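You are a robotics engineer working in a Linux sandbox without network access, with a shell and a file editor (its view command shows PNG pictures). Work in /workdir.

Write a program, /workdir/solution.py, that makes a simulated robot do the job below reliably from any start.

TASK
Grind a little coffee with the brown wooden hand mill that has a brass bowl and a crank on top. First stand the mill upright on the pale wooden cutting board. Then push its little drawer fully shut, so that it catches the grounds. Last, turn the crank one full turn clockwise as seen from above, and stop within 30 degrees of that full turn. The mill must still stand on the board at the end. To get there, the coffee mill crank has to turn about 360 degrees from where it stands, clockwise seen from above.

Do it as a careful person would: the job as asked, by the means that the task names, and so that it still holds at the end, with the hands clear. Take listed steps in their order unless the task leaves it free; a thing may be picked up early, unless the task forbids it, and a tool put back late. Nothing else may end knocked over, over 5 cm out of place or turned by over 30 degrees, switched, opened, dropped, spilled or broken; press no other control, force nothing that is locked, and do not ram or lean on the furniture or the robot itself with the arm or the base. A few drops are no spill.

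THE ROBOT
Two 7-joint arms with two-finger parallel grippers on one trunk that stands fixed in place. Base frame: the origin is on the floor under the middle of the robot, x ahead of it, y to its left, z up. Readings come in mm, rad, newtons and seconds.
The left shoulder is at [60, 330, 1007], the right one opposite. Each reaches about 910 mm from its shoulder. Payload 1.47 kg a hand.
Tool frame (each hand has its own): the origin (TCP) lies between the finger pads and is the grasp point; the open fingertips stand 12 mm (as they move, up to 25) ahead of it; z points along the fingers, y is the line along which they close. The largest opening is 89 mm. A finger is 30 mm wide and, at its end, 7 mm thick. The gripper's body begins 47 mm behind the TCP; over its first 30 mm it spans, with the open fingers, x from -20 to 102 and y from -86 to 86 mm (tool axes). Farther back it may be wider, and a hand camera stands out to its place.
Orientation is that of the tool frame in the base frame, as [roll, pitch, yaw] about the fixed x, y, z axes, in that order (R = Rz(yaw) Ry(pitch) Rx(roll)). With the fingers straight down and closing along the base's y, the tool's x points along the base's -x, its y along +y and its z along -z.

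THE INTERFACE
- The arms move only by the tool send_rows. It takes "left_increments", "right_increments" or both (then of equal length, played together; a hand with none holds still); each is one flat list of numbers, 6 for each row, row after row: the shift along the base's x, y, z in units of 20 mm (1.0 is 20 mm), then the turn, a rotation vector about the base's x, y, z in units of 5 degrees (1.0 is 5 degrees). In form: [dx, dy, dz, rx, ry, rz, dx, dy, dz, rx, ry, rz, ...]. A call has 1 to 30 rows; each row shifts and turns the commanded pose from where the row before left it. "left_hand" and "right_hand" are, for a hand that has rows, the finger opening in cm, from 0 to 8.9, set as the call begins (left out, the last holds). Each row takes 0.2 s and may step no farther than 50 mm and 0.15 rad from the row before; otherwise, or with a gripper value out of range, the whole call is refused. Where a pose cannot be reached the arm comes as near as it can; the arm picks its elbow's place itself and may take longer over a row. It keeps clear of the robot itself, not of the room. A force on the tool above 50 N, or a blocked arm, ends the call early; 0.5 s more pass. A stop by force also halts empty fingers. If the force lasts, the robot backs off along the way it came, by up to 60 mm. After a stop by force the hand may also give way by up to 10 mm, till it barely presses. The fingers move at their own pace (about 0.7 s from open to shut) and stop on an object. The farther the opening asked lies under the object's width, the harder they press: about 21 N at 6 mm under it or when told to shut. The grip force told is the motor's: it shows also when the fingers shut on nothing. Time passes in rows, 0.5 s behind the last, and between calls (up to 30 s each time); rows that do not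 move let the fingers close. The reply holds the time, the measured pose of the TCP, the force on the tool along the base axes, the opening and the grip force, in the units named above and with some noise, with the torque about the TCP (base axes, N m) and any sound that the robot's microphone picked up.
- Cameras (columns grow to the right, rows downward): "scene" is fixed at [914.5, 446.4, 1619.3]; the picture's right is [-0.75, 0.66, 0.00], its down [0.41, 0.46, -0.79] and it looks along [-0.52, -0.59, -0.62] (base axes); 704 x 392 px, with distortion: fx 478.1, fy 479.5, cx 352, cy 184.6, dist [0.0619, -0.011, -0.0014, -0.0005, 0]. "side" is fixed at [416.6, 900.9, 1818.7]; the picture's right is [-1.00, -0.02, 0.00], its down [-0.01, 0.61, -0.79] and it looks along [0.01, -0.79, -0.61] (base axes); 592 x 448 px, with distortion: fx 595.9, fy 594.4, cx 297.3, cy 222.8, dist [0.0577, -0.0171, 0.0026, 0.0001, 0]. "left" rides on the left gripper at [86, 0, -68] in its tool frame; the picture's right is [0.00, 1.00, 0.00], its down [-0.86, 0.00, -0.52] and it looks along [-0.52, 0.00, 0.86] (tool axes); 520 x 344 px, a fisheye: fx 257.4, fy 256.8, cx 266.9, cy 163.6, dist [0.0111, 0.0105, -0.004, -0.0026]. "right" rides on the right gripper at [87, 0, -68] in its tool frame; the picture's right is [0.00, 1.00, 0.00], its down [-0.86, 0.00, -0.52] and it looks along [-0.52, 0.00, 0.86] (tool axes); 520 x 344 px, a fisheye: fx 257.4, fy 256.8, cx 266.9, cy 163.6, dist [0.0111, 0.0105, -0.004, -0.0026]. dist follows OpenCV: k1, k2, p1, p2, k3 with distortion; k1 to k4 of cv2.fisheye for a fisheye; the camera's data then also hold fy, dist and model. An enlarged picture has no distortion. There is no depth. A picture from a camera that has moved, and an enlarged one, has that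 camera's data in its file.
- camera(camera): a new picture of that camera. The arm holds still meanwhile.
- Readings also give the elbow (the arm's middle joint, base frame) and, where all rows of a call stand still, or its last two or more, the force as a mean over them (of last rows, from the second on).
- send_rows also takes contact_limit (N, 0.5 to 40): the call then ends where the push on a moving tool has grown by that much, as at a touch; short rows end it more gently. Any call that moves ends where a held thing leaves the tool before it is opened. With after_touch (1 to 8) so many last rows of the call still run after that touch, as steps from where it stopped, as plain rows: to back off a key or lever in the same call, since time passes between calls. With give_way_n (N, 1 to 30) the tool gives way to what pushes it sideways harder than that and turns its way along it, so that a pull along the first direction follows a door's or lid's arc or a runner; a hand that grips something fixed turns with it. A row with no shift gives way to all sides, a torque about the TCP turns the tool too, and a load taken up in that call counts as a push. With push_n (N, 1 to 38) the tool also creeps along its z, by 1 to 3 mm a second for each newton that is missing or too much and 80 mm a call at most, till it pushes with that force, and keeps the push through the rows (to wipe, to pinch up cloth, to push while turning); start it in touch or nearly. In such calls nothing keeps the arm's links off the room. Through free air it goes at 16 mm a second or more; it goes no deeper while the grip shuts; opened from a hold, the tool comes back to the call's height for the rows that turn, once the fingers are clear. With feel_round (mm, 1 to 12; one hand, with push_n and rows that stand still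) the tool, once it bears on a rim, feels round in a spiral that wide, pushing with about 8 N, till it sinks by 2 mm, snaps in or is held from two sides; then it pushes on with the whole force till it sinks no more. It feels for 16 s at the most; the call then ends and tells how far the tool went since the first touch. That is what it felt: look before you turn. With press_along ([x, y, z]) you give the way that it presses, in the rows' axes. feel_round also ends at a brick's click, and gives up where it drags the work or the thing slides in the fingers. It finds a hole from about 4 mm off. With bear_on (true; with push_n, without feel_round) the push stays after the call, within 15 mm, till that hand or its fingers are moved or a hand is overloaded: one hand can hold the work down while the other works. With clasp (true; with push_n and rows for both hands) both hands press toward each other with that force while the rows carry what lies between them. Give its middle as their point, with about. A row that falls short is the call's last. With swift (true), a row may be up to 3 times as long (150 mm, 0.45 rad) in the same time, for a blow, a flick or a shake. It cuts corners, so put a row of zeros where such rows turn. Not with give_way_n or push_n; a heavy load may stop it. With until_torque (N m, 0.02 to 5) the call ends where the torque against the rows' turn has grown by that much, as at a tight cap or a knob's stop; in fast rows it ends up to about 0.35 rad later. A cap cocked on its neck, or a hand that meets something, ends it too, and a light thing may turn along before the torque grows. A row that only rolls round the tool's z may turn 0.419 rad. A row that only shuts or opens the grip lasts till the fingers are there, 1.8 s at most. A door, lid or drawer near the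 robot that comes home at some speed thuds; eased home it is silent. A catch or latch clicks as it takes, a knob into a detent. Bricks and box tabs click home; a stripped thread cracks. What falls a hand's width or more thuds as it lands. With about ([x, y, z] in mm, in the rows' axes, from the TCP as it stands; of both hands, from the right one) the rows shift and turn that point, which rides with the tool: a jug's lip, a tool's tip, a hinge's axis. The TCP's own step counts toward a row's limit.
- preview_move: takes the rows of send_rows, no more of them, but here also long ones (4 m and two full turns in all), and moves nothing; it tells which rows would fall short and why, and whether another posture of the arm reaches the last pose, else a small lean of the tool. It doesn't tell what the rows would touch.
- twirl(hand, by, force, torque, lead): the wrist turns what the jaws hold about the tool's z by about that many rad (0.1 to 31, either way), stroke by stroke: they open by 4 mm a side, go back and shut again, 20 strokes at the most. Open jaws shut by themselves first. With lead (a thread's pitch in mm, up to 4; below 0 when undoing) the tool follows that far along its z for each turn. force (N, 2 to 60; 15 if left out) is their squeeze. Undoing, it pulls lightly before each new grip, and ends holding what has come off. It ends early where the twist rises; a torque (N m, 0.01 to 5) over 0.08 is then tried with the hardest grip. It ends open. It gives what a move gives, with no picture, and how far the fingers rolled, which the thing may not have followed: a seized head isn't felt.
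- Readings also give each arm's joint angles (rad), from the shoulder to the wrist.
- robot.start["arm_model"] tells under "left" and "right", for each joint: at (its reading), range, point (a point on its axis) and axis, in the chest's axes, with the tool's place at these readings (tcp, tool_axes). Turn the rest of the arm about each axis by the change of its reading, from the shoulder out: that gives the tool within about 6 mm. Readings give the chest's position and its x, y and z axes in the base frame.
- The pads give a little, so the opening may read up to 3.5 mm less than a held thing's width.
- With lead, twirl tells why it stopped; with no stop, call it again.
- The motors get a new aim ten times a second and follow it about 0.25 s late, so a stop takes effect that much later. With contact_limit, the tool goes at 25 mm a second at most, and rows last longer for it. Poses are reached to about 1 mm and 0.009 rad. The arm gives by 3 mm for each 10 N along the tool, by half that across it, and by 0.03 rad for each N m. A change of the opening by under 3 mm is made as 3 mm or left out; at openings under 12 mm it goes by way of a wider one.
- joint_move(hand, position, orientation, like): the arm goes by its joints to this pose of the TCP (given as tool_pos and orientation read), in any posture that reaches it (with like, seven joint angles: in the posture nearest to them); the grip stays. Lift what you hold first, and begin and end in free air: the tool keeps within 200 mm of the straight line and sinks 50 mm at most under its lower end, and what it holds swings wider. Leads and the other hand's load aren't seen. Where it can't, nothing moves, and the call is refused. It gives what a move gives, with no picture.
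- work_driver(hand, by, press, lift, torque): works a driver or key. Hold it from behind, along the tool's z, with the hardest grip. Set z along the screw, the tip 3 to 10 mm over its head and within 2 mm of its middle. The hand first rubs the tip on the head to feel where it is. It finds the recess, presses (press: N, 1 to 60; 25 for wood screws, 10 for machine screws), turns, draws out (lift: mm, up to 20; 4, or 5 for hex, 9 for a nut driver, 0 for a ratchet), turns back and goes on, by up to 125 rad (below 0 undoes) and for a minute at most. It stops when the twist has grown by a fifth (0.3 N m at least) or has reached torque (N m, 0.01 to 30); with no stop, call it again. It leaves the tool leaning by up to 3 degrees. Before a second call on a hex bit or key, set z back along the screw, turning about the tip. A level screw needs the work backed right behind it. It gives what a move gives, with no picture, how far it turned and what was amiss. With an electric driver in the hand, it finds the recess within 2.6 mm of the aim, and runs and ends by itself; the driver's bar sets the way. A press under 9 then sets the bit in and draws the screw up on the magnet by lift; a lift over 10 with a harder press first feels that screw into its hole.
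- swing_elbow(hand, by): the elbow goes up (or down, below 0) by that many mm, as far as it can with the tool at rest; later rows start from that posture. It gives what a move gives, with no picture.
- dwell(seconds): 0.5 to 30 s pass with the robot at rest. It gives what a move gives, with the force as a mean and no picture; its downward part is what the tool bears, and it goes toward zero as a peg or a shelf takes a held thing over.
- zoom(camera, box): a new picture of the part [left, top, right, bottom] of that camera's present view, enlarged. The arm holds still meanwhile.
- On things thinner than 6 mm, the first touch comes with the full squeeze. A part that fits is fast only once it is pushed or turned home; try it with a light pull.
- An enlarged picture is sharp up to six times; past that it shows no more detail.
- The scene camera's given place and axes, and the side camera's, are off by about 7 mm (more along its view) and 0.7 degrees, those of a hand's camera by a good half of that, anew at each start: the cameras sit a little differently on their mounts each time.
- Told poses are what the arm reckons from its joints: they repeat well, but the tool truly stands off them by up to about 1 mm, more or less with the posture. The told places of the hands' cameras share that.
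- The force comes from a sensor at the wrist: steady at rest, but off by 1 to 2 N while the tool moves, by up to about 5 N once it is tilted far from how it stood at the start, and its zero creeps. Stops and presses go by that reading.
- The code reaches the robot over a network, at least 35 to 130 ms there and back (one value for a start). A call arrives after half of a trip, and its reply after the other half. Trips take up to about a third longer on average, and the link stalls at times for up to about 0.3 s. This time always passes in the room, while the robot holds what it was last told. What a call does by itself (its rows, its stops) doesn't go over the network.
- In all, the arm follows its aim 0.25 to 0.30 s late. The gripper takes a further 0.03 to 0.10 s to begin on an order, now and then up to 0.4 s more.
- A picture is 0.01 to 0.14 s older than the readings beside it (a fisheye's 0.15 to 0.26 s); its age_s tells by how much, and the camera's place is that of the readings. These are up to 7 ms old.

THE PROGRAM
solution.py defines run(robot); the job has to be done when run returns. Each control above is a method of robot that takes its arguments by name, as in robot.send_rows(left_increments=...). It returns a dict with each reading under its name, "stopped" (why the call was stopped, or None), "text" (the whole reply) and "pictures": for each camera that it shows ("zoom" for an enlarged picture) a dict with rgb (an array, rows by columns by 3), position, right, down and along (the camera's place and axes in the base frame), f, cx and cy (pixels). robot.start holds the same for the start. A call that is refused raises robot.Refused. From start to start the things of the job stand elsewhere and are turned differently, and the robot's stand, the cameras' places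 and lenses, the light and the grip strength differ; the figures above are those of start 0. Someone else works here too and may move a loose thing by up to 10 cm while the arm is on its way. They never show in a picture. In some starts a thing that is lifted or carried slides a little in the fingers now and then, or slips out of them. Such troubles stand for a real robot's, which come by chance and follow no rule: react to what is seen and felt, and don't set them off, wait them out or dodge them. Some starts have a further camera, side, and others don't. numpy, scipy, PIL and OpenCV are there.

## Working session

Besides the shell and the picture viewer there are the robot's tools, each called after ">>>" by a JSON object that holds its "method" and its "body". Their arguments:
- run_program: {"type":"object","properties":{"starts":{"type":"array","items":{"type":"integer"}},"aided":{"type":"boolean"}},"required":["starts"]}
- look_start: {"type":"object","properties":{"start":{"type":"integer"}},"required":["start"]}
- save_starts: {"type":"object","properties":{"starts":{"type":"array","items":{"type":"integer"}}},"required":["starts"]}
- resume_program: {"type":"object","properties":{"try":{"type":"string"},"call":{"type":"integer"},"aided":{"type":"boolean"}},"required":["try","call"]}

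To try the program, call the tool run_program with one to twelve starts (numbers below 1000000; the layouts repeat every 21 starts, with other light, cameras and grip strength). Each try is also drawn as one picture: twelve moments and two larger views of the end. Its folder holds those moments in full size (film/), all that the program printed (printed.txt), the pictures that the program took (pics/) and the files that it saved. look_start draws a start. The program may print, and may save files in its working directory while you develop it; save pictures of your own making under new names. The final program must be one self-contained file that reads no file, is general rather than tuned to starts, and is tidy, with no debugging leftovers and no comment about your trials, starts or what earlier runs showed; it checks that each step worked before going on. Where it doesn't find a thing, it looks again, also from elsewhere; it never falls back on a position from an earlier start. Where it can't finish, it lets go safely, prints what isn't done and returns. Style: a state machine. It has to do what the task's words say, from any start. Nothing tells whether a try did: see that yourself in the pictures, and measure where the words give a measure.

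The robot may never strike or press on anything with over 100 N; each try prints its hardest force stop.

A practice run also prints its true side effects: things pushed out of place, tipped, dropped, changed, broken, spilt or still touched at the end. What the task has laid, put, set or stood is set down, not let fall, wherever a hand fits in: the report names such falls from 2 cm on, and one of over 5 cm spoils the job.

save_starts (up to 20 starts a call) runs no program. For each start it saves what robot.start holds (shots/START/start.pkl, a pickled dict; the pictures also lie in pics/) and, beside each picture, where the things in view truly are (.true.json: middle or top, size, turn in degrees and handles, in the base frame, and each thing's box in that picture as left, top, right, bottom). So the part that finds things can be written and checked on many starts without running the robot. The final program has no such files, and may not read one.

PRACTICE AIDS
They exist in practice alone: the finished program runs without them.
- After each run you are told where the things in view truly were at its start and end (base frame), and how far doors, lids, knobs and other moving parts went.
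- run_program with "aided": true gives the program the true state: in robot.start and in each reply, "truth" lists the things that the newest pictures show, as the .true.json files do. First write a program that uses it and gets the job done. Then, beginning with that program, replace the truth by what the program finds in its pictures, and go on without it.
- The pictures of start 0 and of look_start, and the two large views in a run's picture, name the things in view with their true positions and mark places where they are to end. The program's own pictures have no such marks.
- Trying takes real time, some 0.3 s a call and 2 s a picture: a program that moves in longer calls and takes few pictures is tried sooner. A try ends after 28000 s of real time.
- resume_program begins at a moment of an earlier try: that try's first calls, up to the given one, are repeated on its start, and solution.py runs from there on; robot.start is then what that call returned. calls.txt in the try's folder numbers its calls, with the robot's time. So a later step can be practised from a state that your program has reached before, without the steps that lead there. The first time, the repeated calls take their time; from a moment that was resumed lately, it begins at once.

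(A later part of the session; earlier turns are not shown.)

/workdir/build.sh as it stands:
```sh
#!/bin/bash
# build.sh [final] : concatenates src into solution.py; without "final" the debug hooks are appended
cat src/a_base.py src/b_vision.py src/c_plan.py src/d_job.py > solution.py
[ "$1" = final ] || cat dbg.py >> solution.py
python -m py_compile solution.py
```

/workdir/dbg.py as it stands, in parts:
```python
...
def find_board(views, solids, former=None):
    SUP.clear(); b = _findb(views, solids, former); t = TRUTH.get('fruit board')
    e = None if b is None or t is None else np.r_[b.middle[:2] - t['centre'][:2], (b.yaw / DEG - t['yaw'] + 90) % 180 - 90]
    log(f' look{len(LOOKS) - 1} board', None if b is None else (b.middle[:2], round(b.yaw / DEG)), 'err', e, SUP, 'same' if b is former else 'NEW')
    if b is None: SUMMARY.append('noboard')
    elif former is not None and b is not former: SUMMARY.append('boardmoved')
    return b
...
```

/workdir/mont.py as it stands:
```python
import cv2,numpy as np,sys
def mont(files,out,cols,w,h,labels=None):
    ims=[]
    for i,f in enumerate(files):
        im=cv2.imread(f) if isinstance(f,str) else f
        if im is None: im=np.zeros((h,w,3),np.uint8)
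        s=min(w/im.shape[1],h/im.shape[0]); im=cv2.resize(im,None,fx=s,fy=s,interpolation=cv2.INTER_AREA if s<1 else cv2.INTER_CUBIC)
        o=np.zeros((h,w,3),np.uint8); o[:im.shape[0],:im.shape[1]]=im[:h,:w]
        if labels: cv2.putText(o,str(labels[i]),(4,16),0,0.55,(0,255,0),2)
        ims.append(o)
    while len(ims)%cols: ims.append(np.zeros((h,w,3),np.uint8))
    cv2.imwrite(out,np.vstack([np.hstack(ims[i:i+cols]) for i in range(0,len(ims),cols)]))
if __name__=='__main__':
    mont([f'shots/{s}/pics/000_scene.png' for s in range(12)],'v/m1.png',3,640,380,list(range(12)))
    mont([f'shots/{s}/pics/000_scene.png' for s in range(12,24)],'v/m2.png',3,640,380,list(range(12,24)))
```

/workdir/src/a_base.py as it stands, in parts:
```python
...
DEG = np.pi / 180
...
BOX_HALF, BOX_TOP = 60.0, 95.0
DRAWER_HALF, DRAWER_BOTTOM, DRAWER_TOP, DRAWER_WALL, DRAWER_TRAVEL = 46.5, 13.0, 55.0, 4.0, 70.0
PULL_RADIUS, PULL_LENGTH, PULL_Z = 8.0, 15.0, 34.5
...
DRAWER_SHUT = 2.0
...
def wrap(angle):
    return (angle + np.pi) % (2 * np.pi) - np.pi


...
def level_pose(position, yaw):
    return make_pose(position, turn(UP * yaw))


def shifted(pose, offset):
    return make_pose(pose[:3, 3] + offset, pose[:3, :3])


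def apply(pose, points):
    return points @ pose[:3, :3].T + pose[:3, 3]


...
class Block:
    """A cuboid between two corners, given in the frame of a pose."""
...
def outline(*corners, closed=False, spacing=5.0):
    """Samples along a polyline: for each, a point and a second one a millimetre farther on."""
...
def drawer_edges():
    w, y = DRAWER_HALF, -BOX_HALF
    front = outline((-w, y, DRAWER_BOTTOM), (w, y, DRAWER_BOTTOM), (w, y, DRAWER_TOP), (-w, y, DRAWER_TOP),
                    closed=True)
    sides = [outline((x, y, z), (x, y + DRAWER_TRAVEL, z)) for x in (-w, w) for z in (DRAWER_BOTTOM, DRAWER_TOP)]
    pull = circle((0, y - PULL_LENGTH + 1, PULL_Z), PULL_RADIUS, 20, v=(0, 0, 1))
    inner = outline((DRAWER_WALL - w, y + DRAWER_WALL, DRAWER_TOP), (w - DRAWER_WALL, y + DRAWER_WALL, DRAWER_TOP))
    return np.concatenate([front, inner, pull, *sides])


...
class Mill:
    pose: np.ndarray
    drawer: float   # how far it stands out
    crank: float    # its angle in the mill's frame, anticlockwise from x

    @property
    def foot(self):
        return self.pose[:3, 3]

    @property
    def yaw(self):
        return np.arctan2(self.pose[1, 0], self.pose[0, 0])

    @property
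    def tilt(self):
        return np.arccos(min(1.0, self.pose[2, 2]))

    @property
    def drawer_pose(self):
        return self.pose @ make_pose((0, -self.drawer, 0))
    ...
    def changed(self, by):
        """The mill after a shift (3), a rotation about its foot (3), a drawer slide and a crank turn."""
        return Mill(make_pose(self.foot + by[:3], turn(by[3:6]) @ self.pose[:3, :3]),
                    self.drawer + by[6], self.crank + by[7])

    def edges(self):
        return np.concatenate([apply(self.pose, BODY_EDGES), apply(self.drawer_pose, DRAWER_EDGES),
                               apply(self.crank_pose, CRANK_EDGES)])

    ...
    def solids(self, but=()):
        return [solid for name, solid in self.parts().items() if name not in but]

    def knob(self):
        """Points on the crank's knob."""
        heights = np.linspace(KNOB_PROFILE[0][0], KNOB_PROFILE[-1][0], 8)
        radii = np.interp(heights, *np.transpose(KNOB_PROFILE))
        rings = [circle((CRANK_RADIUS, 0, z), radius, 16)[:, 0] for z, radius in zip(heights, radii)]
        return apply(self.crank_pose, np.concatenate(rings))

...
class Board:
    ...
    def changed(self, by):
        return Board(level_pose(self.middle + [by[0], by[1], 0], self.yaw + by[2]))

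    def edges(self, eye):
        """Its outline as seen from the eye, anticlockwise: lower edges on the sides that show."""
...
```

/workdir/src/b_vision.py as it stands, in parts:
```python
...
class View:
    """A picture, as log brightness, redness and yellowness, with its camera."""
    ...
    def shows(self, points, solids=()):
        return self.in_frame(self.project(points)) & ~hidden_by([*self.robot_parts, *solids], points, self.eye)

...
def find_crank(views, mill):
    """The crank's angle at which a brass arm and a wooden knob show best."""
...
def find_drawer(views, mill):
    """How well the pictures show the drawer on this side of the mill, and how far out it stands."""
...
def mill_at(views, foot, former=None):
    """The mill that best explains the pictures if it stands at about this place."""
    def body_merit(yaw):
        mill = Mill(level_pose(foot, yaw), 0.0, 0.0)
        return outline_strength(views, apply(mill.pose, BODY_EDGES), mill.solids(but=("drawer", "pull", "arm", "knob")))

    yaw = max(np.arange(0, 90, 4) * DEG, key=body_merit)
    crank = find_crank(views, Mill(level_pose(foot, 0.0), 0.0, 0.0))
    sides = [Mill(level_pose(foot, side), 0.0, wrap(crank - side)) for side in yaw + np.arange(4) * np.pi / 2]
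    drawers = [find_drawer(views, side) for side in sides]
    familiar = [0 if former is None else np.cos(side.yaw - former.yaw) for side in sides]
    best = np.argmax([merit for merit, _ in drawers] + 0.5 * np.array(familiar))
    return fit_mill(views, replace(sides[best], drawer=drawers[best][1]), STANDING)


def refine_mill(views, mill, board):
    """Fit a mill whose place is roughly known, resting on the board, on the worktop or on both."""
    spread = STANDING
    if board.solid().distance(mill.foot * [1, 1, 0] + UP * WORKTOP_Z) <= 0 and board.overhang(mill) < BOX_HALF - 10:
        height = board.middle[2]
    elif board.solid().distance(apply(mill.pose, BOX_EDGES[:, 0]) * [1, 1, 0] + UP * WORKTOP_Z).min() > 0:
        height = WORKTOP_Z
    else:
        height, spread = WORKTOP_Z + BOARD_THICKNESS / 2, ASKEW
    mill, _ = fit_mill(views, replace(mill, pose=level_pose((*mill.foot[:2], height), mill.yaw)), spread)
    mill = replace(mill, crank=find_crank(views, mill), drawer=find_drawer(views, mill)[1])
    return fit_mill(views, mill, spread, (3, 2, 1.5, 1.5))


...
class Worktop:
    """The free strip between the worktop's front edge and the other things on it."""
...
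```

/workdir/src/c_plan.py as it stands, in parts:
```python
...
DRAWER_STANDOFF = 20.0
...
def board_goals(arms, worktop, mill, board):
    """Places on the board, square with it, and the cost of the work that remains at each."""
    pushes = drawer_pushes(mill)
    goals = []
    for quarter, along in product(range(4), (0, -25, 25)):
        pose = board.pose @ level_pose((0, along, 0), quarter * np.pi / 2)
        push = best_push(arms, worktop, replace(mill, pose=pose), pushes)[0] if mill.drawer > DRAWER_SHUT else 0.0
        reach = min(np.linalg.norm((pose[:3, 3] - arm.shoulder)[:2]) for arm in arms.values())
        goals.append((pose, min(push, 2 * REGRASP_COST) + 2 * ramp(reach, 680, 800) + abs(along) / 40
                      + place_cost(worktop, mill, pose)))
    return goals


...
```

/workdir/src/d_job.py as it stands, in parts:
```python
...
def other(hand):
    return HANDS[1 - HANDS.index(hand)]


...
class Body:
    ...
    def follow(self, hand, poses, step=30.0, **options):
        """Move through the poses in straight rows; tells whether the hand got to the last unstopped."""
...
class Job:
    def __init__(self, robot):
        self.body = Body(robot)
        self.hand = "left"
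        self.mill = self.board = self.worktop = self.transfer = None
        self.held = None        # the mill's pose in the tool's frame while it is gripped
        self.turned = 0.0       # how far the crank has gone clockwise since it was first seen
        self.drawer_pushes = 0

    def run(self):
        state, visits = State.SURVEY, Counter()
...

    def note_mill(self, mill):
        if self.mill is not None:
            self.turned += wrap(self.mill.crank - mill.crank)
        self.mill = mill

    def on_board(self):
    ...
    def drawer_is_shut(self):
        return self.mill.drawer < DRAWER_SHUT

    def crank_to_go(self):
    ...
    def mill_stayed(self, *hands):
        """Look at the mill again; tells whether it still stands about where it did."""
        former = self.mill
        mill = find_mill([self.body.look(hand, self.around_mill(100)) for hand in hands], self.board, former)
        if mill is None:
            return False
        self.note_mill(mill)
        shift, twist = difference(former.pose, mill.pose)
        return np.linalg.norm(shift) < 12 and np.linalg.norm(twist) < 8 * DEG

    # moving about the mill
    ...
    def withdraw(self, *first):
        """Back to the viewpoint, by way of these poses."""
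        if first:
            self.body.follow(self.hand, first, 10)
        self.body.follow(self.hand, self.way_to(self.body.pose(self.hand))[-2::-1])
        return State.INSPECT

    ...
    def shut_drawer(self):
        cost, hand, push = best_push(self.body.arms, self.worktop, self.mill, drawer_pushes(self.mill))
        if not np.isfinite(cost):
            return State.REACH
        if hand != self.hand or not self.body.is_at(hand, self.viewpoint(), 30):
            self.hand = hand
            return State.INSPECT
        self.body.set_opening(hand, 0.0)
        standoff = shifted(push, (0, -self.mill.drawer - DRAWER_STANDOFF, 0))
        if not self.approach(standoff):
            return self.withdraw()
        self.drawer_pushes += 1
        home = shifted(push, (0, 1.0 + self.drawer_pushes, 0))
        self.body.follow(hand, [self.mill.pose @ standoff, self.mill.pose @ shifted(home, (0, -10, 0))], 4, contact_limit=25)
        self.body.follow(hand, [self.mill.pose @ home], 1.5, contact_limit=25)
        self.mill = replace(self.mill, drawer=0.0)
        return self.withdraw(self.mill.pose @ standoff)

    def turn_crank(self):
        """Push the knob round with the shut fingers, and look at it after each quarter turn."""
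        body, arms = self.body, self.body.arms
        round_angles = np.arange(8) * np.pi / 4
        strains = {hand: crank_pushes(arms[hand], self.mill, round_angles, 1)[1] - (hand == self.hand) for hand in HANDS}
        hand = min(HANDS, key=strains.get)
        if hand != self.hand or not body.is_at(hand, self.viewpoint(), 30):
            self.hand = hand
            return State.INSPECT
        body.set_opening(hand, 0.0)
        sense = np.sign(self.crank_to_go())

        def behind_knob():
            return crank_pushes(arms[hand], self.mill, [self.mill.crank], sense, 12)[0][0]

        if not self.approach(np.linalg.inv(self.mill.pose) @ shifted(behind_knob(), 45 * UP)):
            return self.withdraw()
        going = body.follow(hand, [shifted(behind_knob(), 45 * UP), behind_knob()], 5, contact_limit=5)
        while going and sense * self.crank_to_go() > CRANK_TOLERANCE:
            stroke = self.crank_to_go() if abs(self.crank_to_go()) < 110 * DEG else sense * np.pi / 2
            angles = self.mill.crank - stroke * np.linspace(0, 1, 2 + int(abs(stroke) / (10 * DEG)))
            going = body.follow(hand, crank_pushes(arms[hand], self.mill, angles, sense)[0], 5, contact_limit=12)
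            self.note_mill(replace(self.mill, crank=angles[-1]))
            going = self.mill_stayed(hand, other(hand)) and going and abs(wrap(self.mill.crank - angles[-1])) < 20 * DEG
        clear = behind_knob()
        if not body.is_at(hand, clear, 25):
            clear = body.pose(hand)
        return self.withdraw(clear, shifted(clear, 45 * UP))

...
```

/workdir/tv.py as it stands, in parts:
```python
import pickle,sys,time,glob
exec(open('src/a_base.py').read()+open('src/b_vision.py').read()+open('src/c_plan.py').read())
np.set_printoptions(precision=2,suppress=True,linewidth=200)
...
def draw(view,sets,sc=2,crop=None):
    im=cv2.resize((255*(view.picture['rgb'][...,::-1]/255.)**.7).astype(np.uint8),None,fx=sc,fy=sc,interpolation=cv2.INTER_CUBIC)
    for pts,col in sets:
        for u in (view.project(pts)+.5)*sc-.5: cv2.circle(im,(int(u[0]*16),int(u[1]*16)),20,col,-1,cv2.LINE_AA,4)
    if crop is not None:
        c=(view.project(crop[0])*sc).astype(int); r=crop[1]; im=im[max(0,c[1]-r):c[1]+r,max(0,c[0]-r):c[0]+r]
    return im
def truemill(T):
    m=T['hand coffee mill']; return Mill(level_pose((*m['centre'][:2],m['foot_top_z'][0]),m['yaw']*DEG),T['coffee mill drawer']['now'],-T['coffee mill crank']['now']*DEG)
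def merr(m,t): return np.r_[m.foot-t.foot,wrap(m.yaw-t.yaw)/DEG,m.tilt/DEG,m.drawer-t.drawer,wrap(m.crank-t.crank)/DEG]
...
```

```bash
cd /workdir && head -70 runs/008_start7/log.txt | cut -c1-230
```

```text
SURVEY left turned 0
  #1 joint left n=0 t=4 p [ 519.5  190.1 1290.1] F [-1.   1.2 -1.1] w 88.9 q [ 0.4 -0.4  0.   1.8 -0.3  1.1  0.4]  
  #2 joint right n=0 t=8 p [ 520.6 -190.  1289.9] F [-0.1 -0.1  0.3] w 88.9 q [ 0.4 -0.4  0.   1.8 -0.3  1.1  0.4]  
 look1 board (array([575.7, -95.6]), 83) err [-0.3 -0.6 -0.3] [0.91] NEW
 look1 mill [612.6 174.6 934.6 -87.1   0.   48.8  -1. ] err [-0.4 -1.4 -0.4 -0.1  0.  -1.2 -1. ] [0.7] 
DECIDE left turned 0
REACH left turned 0
 plan left cost 1.9 bearing -180 lean -10 goal [576. -96. 944.] yaw -97
  #5 joint right n=0 t=26 p [ 400.  -430.2 1290.8] F [-0.2 -0.1  0.1] w 88.9 q [-0.8 -0.6 -0.   2.   0.9  1.5 -1.3]  
  #6 joint left n=0 t=27 p [ 448.7  220.4 1244.8] F [-0.8  0.7 -1. ] w 88.9 q [ 0.3 -0.7  0.   2.1  0.   1.  -0. ]  
 look2 mill [612.  174.6 934.8 -86.4   0.   49.6  -0.8] err [-1.  -1.4 -0.2  0.6  0.  -0.4 -0.8] [0.83] 
  #8 send_ left n=3 t=30 p [ 449.1  220.3 1244.9] F [-0.5  0.8 -1.1] w 31.9 q [ 0.3 -0.7  0.   2.1  0.   1.  -0. ]  
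  #9 send_ left n=8 t=39 p [ 607.4  234.4 1120.9] F [-0.6 -0.2 -0.4] w 31.9 q [ 0.2  0.1 -0.1  1.6  0.3  1.3  0.1]  
 look3 mill [611.9 175.2 935.1 -86.4   0.   53.5   3.7] err [-1.1 -0.8  0.1  0.6  0.   3.5  3.7] [0.74] 
  #11 send_ left n=13 t=44 p [ 608.1  223.3 1079.7] F [-0.6 -0.2 -0.5] w 31.9 q [ 0.2  0.1 -0.1  1.7  0.3  1.1  0.1]  
 look4 mill [612.6 176.  934.7 -86.3   0.   49.4   5.4] err [-0.4 -0.  -0.3  0.7  0.  -0.6  5.4] [0.85] 
LIFT left turned 6
  #13 dwell [-0.5, -0.1, -0.6] [0.1, 0.4, 0.3]
  #14 send_ left n=3 t=48 p [ 608.   222.8 1080.1] F [-0.3 -2.5  0.5] w 8.4 q [ 0.2  0.1 -0.1  1.7  0.3  1.1  0.1]  
  #15 send_ left n=9 t=51 p [ 607.9  222.5 1102.9] F [-0.8 -0.6 -8.8] w 8.4 q [ 0.2  0.1 -0.1  1.6  0.3  1.2  0.1]  
  #16 dwell [-0.2, -0.2, -8.7] [0.0, 0.3, 0.1]
CARRY left turned 6
 look5 held True [612.2 174.3 958.4 -86.1   1.   49.3   5.3] err [-0.8 -1.7  0.4  0.9 -0.  -0.7  5.3] 0.89 slid [1.5 0.4 2. ] [ 0.3  0.9 -0.1]
 look6 board (array([575.7, -95.6]), 83) err [-0.3 -0.6 -0.3] [0.73] same
  #19 send_ left n=16 t=56 p [ 597.6  111.2 1100.6] F [-0.4 -0.4 -8.7] w 8.4 q [ 0.3  0.1 -0.   1.6  0.2  1.2  0.3]  
CARRY left turned 6
 look7 held True [597.6  65.  954.4 -91.3   0.1  49.7   5. ] err [-0.4 -0.  -0.6  0.7  0.1 -0.3  5. ] 0.84 slid [1.5 0.2 2.7] [ 0.2  0.8 -0.1]
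 look8 board (array([575.7, -95.6]), 83) err [-0.3 -0.6 -0.3] [0.74] same
  #22 send_ left n=19 t=62 p [ 582.4  -37.  1102.4] F [-0.3  0.  -8.8] w 8.4 q [0.5 0.4 0.1 1.3 0.1 1.2 0.4]  
CARRY left turned 6
 look9 held True [578.3 -83.3 956.2 -97.1   0.2  49.6   5. ] err [-0.7 -0.3 -0.8 -0.1  0.2 -0.4  5. ] 0.84 slid [ 1.5 -0.1  2.7] [0.3 0.8 0. ]
 look10 board (array([575.7, -95.6]), 83) err [-0.3 -0.6 -0.3] [0.77] same
  #25 send_ left n=2 t=63 p [ 580.5  -49.6 1100.7] F [-0.1 -0.1 -8.7] w 8.4 q [0.5 0.4 0.1 1.3 0.1 1.2 0.5]  
CARRY left turned 6
 look11 held True [576.1 -95.6 954.9 -97.1   0.1  49.7   5.1] err [ 0.1  0.4 -0.1 -0.1  0.1 -0.3  5.1] 0.86 slid [1.6 0.1 2.4] [0.2 0.7 0. ]
 look12 board (array([575.7, -95.6]), 83) err [-0.3 -0.6 -0.3] [0.79] same
SET_DOWN left turned 6
  #28 send_ left n=2 t=64 p [ 581.1  -49.8 1095.9] F [-0.4 -0.5 -8.7] w 8.4 q [0.5 0.4 0.1 1.3 0.1 1.2 0.5]  
  #29 send_ left n=23 t=68 p [ 580.6  -49.8 1089.1] F [-0.7 -0.3 -4.7] w 8.4 q [0.5 0.4 0.1 1.3 0.1 1.2 0.5] stopped in row 13 (left hand): the force on the tool changed by as much as was asked; the commanded pose now lies on the 
  follow False, rest [  0.5   0.  -16. ] [0.1 0.1 0. ]
LET_GO left turned 6
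  #30 send_ left n=3 t=70 p [ 580.6  -49.9 1088. ] F [-0.4 -0.1 -0.5] w 31.9 q [0.5 0.4 0.1 1.3 0.1 1.2 0.5]  
  #31 send_ left n=5 t=71 p [ 581.6  -37.7 1131.6] F [-0.4 -0.4 -0.5] w 31.9 q [0.5 0.4 0.1 1.2 0.1 1.3 0.5]  
  #32 send_ left n=9 t=74 p [ 445.3   12.5 1244. ] F [-0.7  0.6 -1.6] w 31.9 q [ 0.5 -0.4  0.1  1.9  0.1  0.9 -0. ]  
INSPECT left turned 6
 look13 mill [575.1 -97.  943.8 -97.3   0.   50.   -0.7] err [-1.9 -1.  -0.2 -0.3  0.   0.  -0.7] [0.81] 
 look13 board (array([575.7, -95.6]), 83) err [-0.3 -0.6 -0.3] [0.98] same
DECIDE left turned 0
SHUT_DRAWER left turned 0
  #34 send_ left n=3 t=77 p [ 445.4   12.4 1244.5] F [-0.7  0.3 -1.2] w 0.0 q [ 0.6 -0.4  0.1  1.9  0.1  0.9 -0.1]  
  #35 send_ left n=11 t=90 p [405.1 -69.3 990.1] F [-0.9  0.9 -0.9] w 0.0 q [ 0.4 -0.1  0.6  2.2 -0.7  0.7  0.6]  
 look14 mill [576.  -97.1 943.4 -98.    0.   48.7 180. ] err [  -1.    -1.1   -0.6   -1.     0.    -1.3 -180. ] [0.72, 0.32] 
  #37 send_ left n=18 t=96 p [467.  -75.9 988.3] F [-3.5  0.6 -1.3] w 0.0 q [ 0.3  0.1  0.6  2.1 -0.8  0.7  0.5]  
  #38 send_ left n=8 t=98 p [477.  -77.8 989.4] F [-3.1  0.7 -0.9] w 0.0 q [ 0.3  0.1  0.6  2.  -0.8  0.7  0.5]  
  #39 send_ left n=8 t=101 p [406.9 -67.2 988.2] F [-0.8  0.6 -1. ] w 0.0 q [ 0.4 -0.1  0.6  2.2 -0.7  0.7  0.5]  
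  #40 send_ left n=10 t=103 p [ 445.4   11.3 1245.4] F [-0.7  0.2 -1.1] w 0.0 q [ 0.5 -0.4  0.2  1.9  0.1  0.9 -0.1]  
INSPECT left turned -179
 look15 mill [577.8 -96.9 943.8 -97.3   0.    2.7  -0.8] err [-1.2 -0.9 -0.2 -0.3  0.   2.7 -0.8] [0.82] 
 look15 board (array([575.7, -95.6]), 83) err [-0.3 -0.6 -0.3] [0.96] same
DECIDE left turned 0
SHUT_DRAWER left turned 0
  #42 send_ left n=3 t=106 p [ 445.4   11.5 1245.7] F [-0.9  0.1 -1.2] w 0.0 q [ 0.5 -0.4  0.2  1.9  0.1  0.9 -0.1]  
  #43 send_ left n=10 t=118 p [454.7 -76.3 989. ] F [-1.   0.5 -0.9] w 0.0 q [ 0.4  0.1  0.5  2.1 -0.7  0.7  0.5]  
 look16 mill [577.6 -97.5 943.6 -98.6   0.   -0.2 180. ] err [  -1.4   -1.5   -0.4   -1.6    0.    -0.2 -180. ] [0.78, 0.49] 
  #45 send_ left n=6 t=123 p [470.9 -75.5 989.7] F [-1.1  0.5 -1.1] w 0.0 q [ 0.4  0.1  0.5  2.1 -0.7  0.7  0.5]  
  #46 send_ left n=7 t=125 p [478.8 -77.3 988.6] F [-4.3  1.4 -0.7] w 0.0 q [ 0.4  0.1  0.5  2.  -0.8  0.7  0.5]  
  #47 send_ left n=3 t=126 p [456.5 -73.1 988.8] F [-0.8  0.5 -1.4] w 0.0 q [ 0.4  0.1  0.5  2.1 -0.7  0.7  0.5]  
  #48 send_ left n=10 t=129 p [ 446.6    9.8 1245.4] F [-0.6 -0.2 -1.4] w 0.0 q [ 0.5 -0.4  0.2  1.9  0.1  0.9 -0.1]  
INSPECT left turned -179
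 look17 mill [578.8 -97.2 943.8 -96.6   0.    2.9  -0.9] err [-1.2 -0.2 -0.2  0.4  0.   2.9 -0.9] [0.77] 
```

View /workdir/runs/008_start7/film.png

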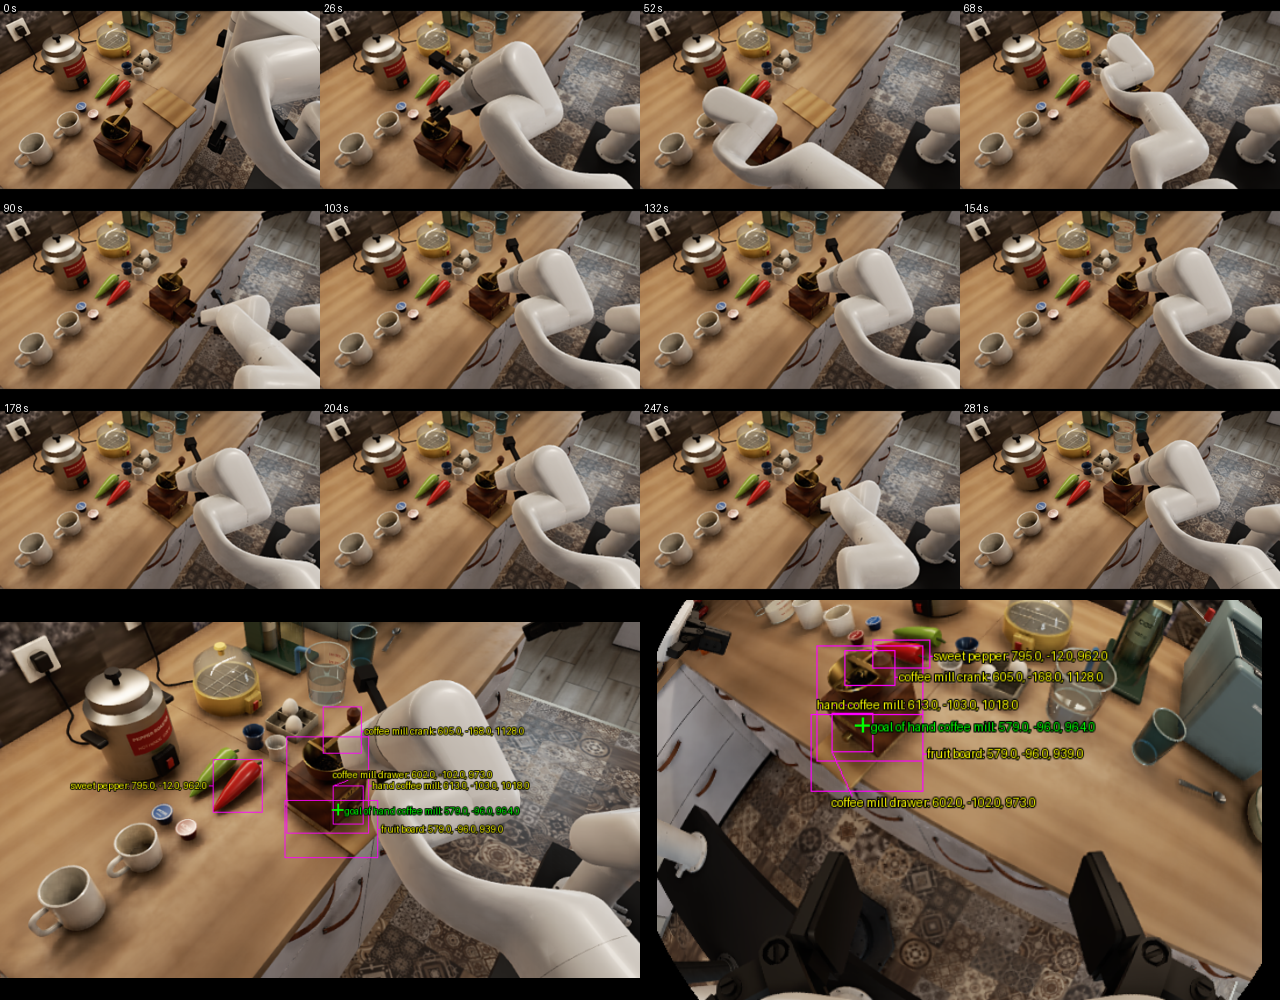

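```bash
cd /workdir && cat >> tv.py <<'EOF'
def looks(run):
    L=pickle.load(open(f'{run}/looks.pkl','rb')); out=[]
    for l in L:
        v=View(l['picture'],l['tool'],l['mount'],[Block(*p) for p in l['parts']],l['worktop']); v.truth=l['truth']; v.state=l['state']; v.hand=l['hand']; out.append(v)
    return out
def trueboard(T):
    tb=T['fruit board']; return Board(level_pose((*tb['centre'][:2],944),tb['yaw']*DEG))
def wire(v,m): e=m.edges()[:,0]; return (e[v.shows(e,m.solids())],(0,255,0))
EOF
cat > sl.py <<'EOF'
# sl.py run idx... : montage of looks with true wireframe
from tv import *
V=looks(sys.argv[1]); I=[int(i) for i in sys.argv[2:]]
mont([draw(V[i],[wire(V[i],truemill(V[i].truth))] if V[i].truth else [],2) for i in I],'v/a.png',min(3,len(I)),600,500,[f'{i} {V[i].state} {V[i].hand}' for i in I])
EOF
python sl.py runs/008_start7 3 4 9 10 14 15 16 13 12
```

```text
(no output)
```

View /workdir/v/a.png

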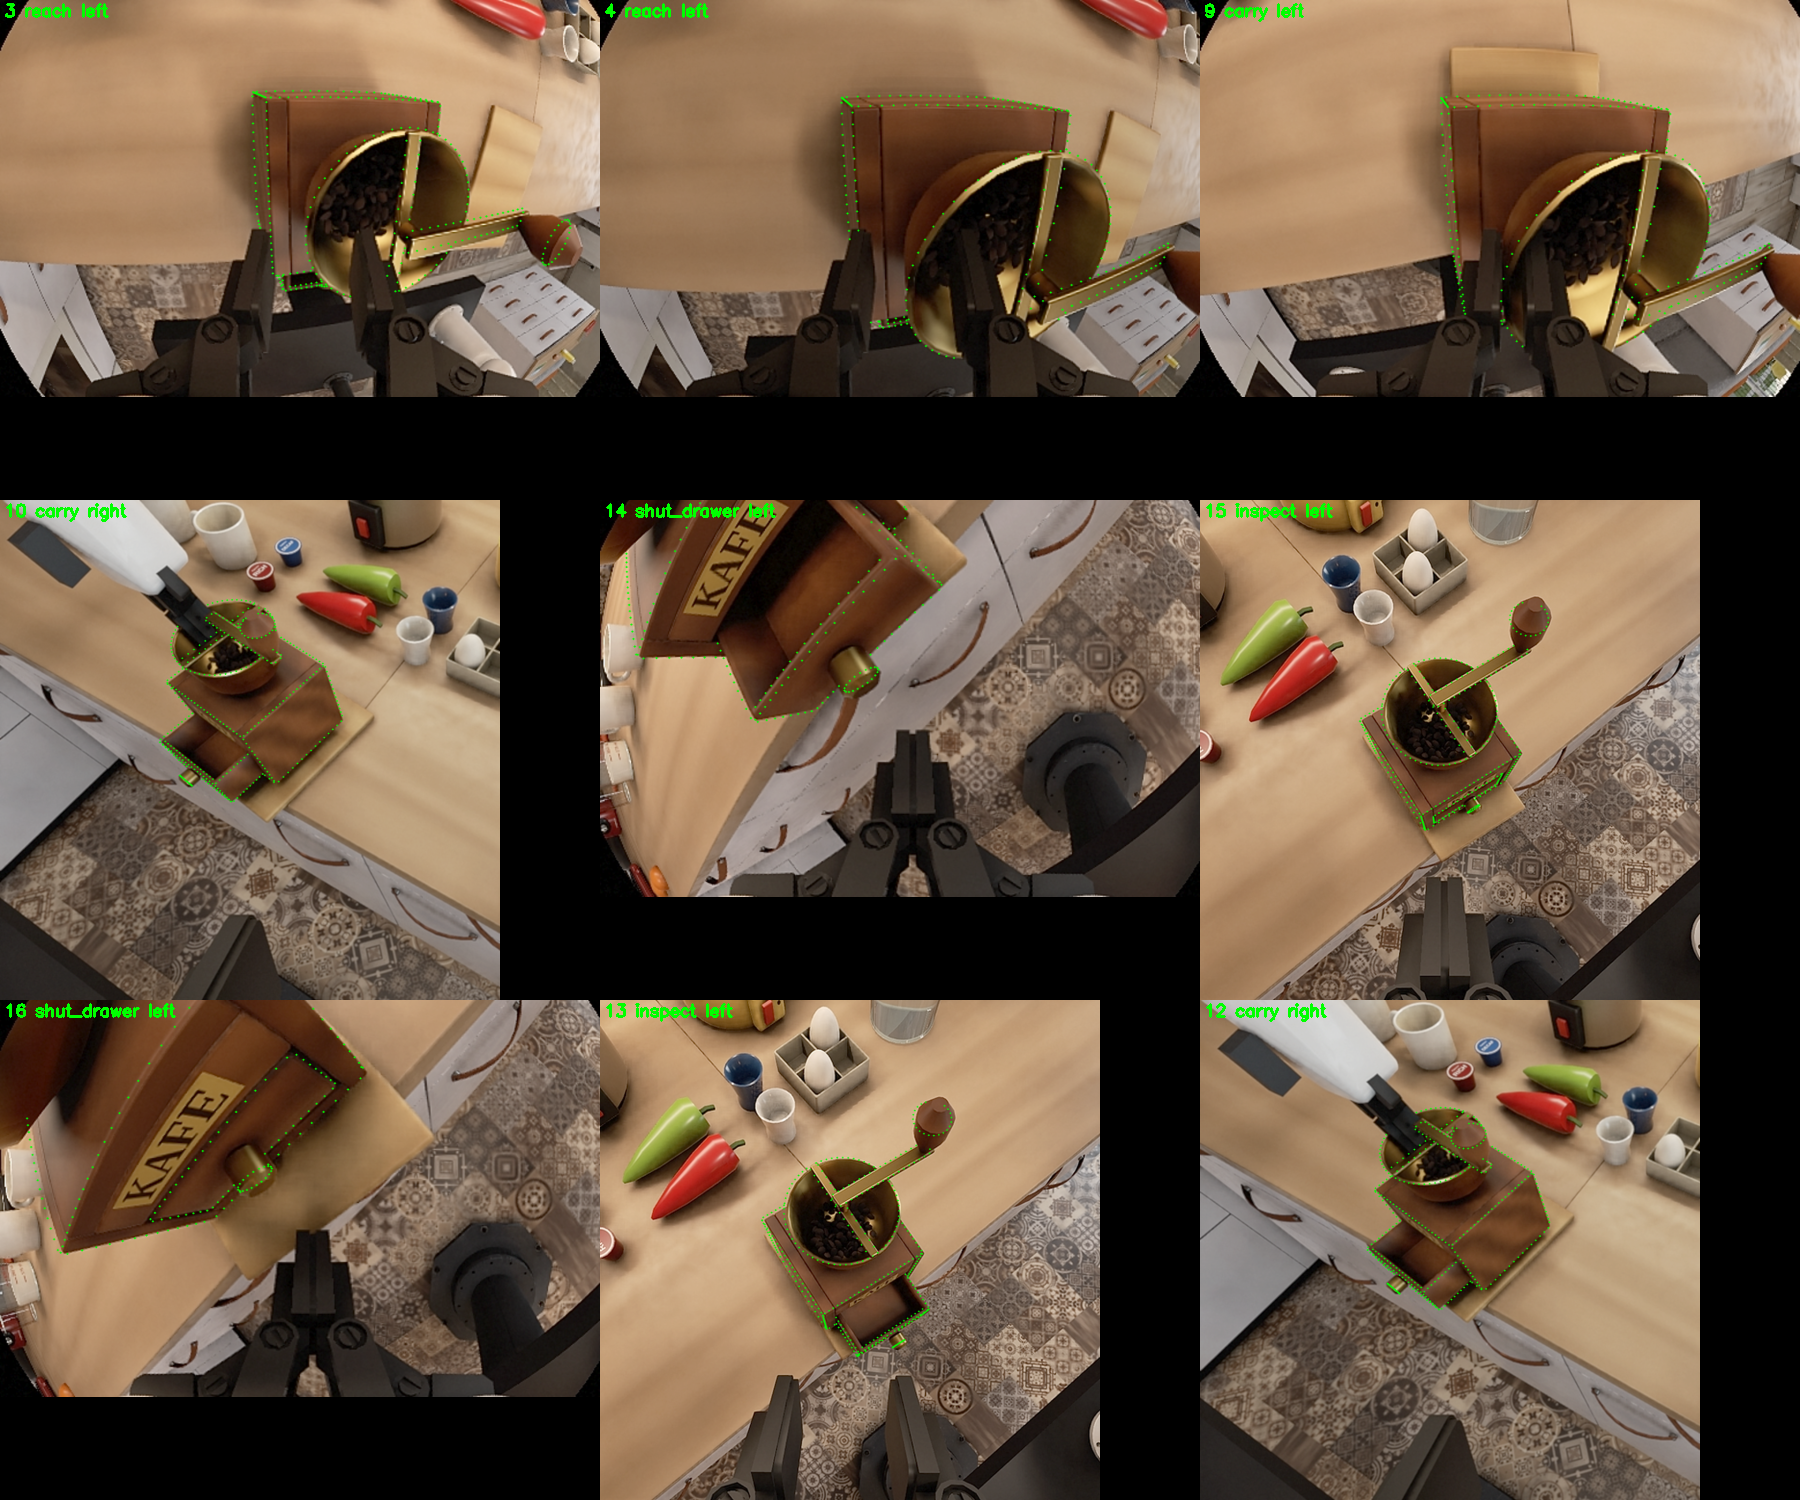

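```bash
cd /workdir && python - <<'EOF'
s=open('src/a_base.py').read()
s=s.replace('''    front = outline((-w, y, DRAWER_BOTTOM), (w, y, DRAWER_BOTTOM), (w, y, DRAWER_TOP), (-w, y, DRAWER_TOP),
                    closed=True)
''','''    front = outline((w, y, DRAWER_BOTTOM), (w, y, DRAWER_TOP), (-w, y, DRAWER_TOP), (-w, y, DRAWER_BOTTOM))
''')
open('src/a_base.py','w').write(s)
s=open('src/b_vision.py').read()
s=s.replace('''    mill = replace(mill, crank=find_crank(views, mill), drawer=find_drawer(views, mill)[1])
''','''    if any(view.shows(mill.knob()).mean() > 0.5 for view in views):
        mill = replace(mill, crank=find_crank(views, mill))
    pull = apply(mill.drawer_pose, np.array([[0, -BOX_HALF - PULL_LENGTH, PULL_Z + PULL_RADIUS]]))
    if any(view.shows(pull, mill.solids()).all() for view in views):
        mill = replace(mill, drawer=find_drawer(views, mill)[1])
''')
s=s.replace('''    crank = find_crank(views, Mill(level_pose(foot, 0.0), 0.0, 0.0))
    sides = [Mill(level_pose(foot, side), 0.0, wrap(crank - side)) for side in yaw + np.arange(4) * np.pi / 2]
''','''    crank = find_crank(views, Mill(level_pose(foot, 0.0), 0.0, 0.0))
    sides = [Mill(level_pose(foot, side), 0.0, wrap(crank - side) if former is None else former.crank)
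             for side in yaw + np.arange(4) * np.pi / 2]
''')
open('src/b_vision.py','w').write(s)
s=open('src/c_plan.py').read()
s=s.replace("abs(along) / 40","abs(along) / 12").replace("product(range(4), (0, -25, 25))","product(range(4), (0, -18, 18))")
open('src/c_plan.py','w').write(s)
s=open('src/d_job.py').read()
s=s.replace('''        self.turned = 0.0       # how far the crank has gone clockwise since it was first seen
''','''        self.first_crank = None
        self.pushed_round = 0.0     # how far clockwise the crank should have gone by now
''')
s=s.replace('''    def note_mill(self, mill):
        if self.mill is not None:
            self.turned += wrap(self.mill.crank - mill.crank)
        self.mill = mill
''','''    @property
    def turned(self):
        """How far the crank is seen to have gone clockwise."""
        if self.mill is None:
            return 0.0
        return self.pushed_round + wrap(self.first_crank - self.mill.crank - self.pushed_round)
''')
s=s.replace('''                self.note_mill(mill)
                self.board, self.worktop = board, Worktop(views, mill, board)
''','''                if self.mill is None:
                    self.first_crank = mill.crank
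                self.mill, self.board, self.worktop = mill, board, Worktop(views, mill, board)
''')
s=s.replace("self.note_mill(mill)","self.mill = mill")
s=s.replace('''        return np.linalg.norm(shift) < 12 and np.linalg.norm(twist) < 8 * DEG
''','''        return (np.linalg.norm(shift) < 12 and np.linalg.norm(twist) < 8 * DEG
                and abs(wrap(mill.crank - former.crank)) < 20 * DEG)
''')
s=s.replace('''            self.note_mill(replace(self.mill, crank=angles[-1]))
            going = self.mill_stayed(hand, other(hand)) and going and abs(wrap(self.mill.crank - angles[-1])) < 20 * DEG
''','''            self.pushed_round = self.turned + stroke
            self.mill = replace(self.mill, crank=angles[-1])
            going = self.mill_stayed(hand, other(hand)) and going
''')
s=s.replace('''        return self.mill.drawer < DRAWER_SHUT
''','''        return self.drawer_seen_home and self.mill.drawer < 4 * DRAWER_SHUT
''')
s=s.replace('''        self.drawer_pushes = 0
''','''        self.drawer_pushes = 0
        self.drawer_seen_home = False
''')
s=s.replace('''        home = shifted(push, (0, 1.0 + self.drawer_pushes, 0))
''','''        home = shifted(push, (0, min(1.0 + self.drawer_pushes, 4.0), 0))
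''')
s=s.replace('''        self.mill = replace(self.mill, drawer=0.0)
        return self.withdraw(self.mill.pose @ standoff)
''','''        self.mill = replace(self.mill, drawer=0.0)
        self.body.follow(hand, [self.mill.pose @ shifted(push, (0, -2 * DRAWER_STANDOFF, 0))], 10)
        self.drawer_seen_home = self.mill_stayed(hand) and self.mill.drawer < DRAWER_SHUT * min(self.drawer_pushes, 2)
        return self.withdraw()
''')
open('src/d_job.py','w').write(s)
EOF
cat > t5.py <<'EOF'
# refit all looks of a run from the true pose + noise
from tv import *
rng=np.random.default_rng(0)
for run in sys.argv[1:]:
  for i,v in enumerate(looks(run)):
    if v.state in('carry','survey'): continue
    tm=truemill(v.truth); m,s=refine_mill([v],tm.changed(rng.normal(size=8)*[2,2,0,0,0,.02,0,0]),trueboard(v.truth))
    print(i,v.state,merr(m,tm),round(s,2))
EOF
python t5.py runs/008_start7 | head -14; ./build.sh
```

```text
2 reach [-0.96 -1.4  -0.2   0.6   0.    1.25  0.79] 0.78
3 reach [-1.1  -0.79  0.13  0.62  0.    3.51 -3.67] 0.74
4 reach [-0.41 -0.04 -0.3   0.8   0.   -0.62 -5.41] 0.87
13 inspect [-1.88 -1.02 -0.23 -0.28  0.    0.46  0.67] 0.8
14 shut_drawer [-2.57 -2.41 -0.39 -1.96  0.   -2.2   0.  ] 0.68
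15 inspect [-1.18 -0.84 -0.19 -0.25  0.    3.56  0.73] 0.85
16 shut_drawer [-1.64 -1.68 -0.33 -1.85  0.   -0.35  0.  ] 0.75
17 inspect [-1.19 -0.19 -0.18  0.4   0.    3.61  0.84] 0.8
18 shut_drawer [-1.08 -0.72 -0.3  -1.64  0.   -0.38  0.  ] 0.78
19 inspect [-0.92 -0.31 -0.25  0.23  0.    3.6   0.59] 0.83
20 shut_drawer [-1.23 -1.61 -0.3  -1.78  0.   -0.59  0.  ] 0.75
21 inspect [-1.04 -1.27 -0.21  0.21  0.    3.47  0.72] 0.84
22 shut_drawer [-0.39 -1.33 -0.33 -1.13  0.   -0.28  0.  ] 0.81
23 inspect [-1.51 -0.46 -0.26 -0.51  0.    3.46  0.57] 0.79
```

>>> {"method": "run_program", "body": {"starts": [7,0,1], "aided": true}}

```text
start 7: the program ran to its end; ended at 181 s after 65 calls; force stops 0; side effects: none; picture: runs/009_start7/film.png
truly, at the start (base frame, mm): hand coffee mill middle [613.0, 176.0, 1009.0], turned -87.0 degrees; fruit board middle [576.0, -95.0, 939.0], turned -97.0 degrees; coffee mill drawer middle [553.0, 173.0, 964.0], slid to 50.0 (shut 0.0, open 70.0); coffee mill crank middle [617.0, 111.0, 1119.0], turned to -0.0 degrees (shut 0.0, open 360.0)
truly, at the end (base frame, mm): hand coffee mill middle [577.0, -94.0, 1018.0], turned -98.0 degrees; fruit board middle [576.0, -95.0, 939.0], turned -97.0 degrees; coffee mill drawer middle [567.0, -93.0, 973.0], slid to 0.0 (shut 0.0, open 70.0); coffee mill crank middle [565.0, -158.0, 1128.0], turned to 362.9 degrees (shut 0.0, open 360.0)
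truly, parts that move: coffee mill drawer slides from 0 (shut) to 70 (open) mm: 50 at the start, -0 to 50 on the way, 0 at the end; coffee mill crank turns from 0 (shut) to 360 (open) degrees: -0 at the start, -0 to 362.9 on the way, 362.9 at the end; dishcloth drawer slides from 0 (shut) to 377 (open) mm: 0 at the start, 0 to 0 on the way, 0 at the end; pepper roaster switch turns from -8 (shut) to 8 (open) degrees: -8 at the start, -8 to -8 on the way, -8 at the end; egg cooker switch turns from -8 (shut) to 8 (open) degrees: -8 at the start, -8 to -8 on the way, -8 at the end
The mill stands on the board with its drawer shut; the crank went 363 degrees.
SU RE LI CA CA CA CA SE SH TU FI | overhang -3.6 calls 65

start 0: the program ran to its end; ended at 578 s after 217 calls; force stops 0; side effects: none; picture: runs/009_start0/film.png
truly, at the start (base frame, mm): hand coffee mill middle [615.0, 68.0, 1009.0], turned -165.0 degrees; fruit board middle [684.0, -175.0, 939.0], turned -13.0 degrees; coffee mill drawer middle [600.0, 126.0, 964.0], slid to 50.0 (shut 0.0, open 70.0); coffee mill crank middle [552.0, 51.0, 1119.0], turned to 0.0 degrees (shut 0.0, open 360.0)
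truly, at the end (base frame, mm): hand coffee mill middle [800.0, 99.0, 1021.0], turned -105.0 degrees; fruit board middle [684.0, -175.0, 939.0], turned -13.0 degrees; coffee mill drawer middle [745.0, 125.0, 977.0], slid to 49.8 (shut 0.0, open 70.0); coffee mill crank middle [795.0, 11.0, 1114.0], turned to -16.7 degrees (shut 0.0, open 360.0); coffee capsule middle [851.0, 182.0, 949.0], turned 0.0 degrees; sweet pepper middle [864.0, 35.0, 962.0], turned -114.0 degrees; coffee cup middle [880.0, 289.0, 967.0], turned 90.0 degrees; coffee capsule middle [920.0, 180.0, 948.0], turned 0.0 degrees; sweet pepper middle [915.0, 38.0, 962.0], turned -90.0 degrees; egg cup middle [845.0, -110.0, 958.0], turned 0.0 degrees
truly, parts that move: coffee mill drawer slides from 0 (shut) to 70 (open) mm: 50 at the start, 49.7 to 50 on the way, 49.8 at the end; coffee mill crank turns from 0 (shut) to 360 (open) degrees: 0 at the start, -16.8 to 0.1 on the way, -16.7 at the end; pepper roaster switch turns from -8 (shut) to 8 (open) degrees: -8 at the start, -8 to -8 on the way, -8 at the end; dishcloth drawer slides from 0 (shut) to 377 (open) mm: 0 at the start, 0 to 0 on the way, 0 at the end
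Stopped: too many tries at SURVEY. Not done: standing the mill on the board, shutting the drawer, turning the crank once.
SU RE LI CA SE nomill SU err8 RE LI CA SE nomill SU RE LI CA SE nomill SU RE LI CA SE nomill SU RE LI CA SE nomill SU RE LI CA SE nomill SU RE LI CA SE RE LI CA SE RE LI CA SE nomill SU RE LI CA SE nomill | overhang 250.6 calls 217

start 1: the program ran to its end; ended at 390 s after 135 calls; force stops 0; side effects: none; picture: runs/009_start1/film.png
truly, at the start (base frame, mm): hand coffee mill middle [662.0, 12.0, 1009.0], turned 2.0 degrees; fruit board middle [682.0, -184.0, 939.0], turned 149.0 degrees; coffee mill drawer middle [664.0, -48.0, 964.0], slid to 50.0 (shut 0.0, open 70.0); coffee mill crank middle [727.0, 14.0, 1119.0], turned to -0.0 degrees (shut 0.0, open 360.0)
truly, at the end (base frame, mm): hand coffee mill middle [686.0, -180.0, 1018.0], turned -31.0 degrees; fruit board middle [685.0, -178.0, 939.0], turned 148.0 degrees; coffee mill drawer middle [658.0, -225.0, 973.0], slid to 42.9 (shut 0.0, open 70.0); coffee mill crank middle [742.0, -213.0, 1128.0], turned to -0.1 degrees (shut 0.0, open 360.0); white egg middle [856.0, -192.0, 967.0], turned 0.0 degrees
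truly, parts that move: coffee mill drawer slides from 0 (shut) to 70 (open) mm: 50 at the start, 42.8 to 50.1 on the way, 42.9 at the end; coffee mill crank turns from 0 (shut) to 360 (open) degrees: -0 at the start, -0.1 to -0 on the way, -0.1 at the end; dishcloth drawer slides from 0 (shut) to 377 (open) mm: 0 at the start, 0 to 0 on the way, 0 at the end; pepper roaster switch turns from -8 (shut) to 8 (open) degrees: -8 at the start, -8 to -8 on the way, -8 at the end; egg cooker switch turns from -8 (shut) to 8 (open) degrees: -8 at the start, -8 to -8 on the way, -8 at the end; picnic drawer slides from 0 (shut) to 377 (open) mm: 0 at the start, 0 to 0 on the way, 0 at the end
Stopped: too many tries at SHUT_DRAWER. Not done: shutting the drawer, turning the crank once.
SU RE err4 RE err8 RE LI CA CA CA SE err19 SH nomill err21 SH err22 err23 SH err24 SH nomill err26 SH err27 err28 boardmoved SH SH err31 boardmoved RE LI CA CA SE SH err42 RE err46 LI CA CA SE | overhang -4.3 calls 135
```

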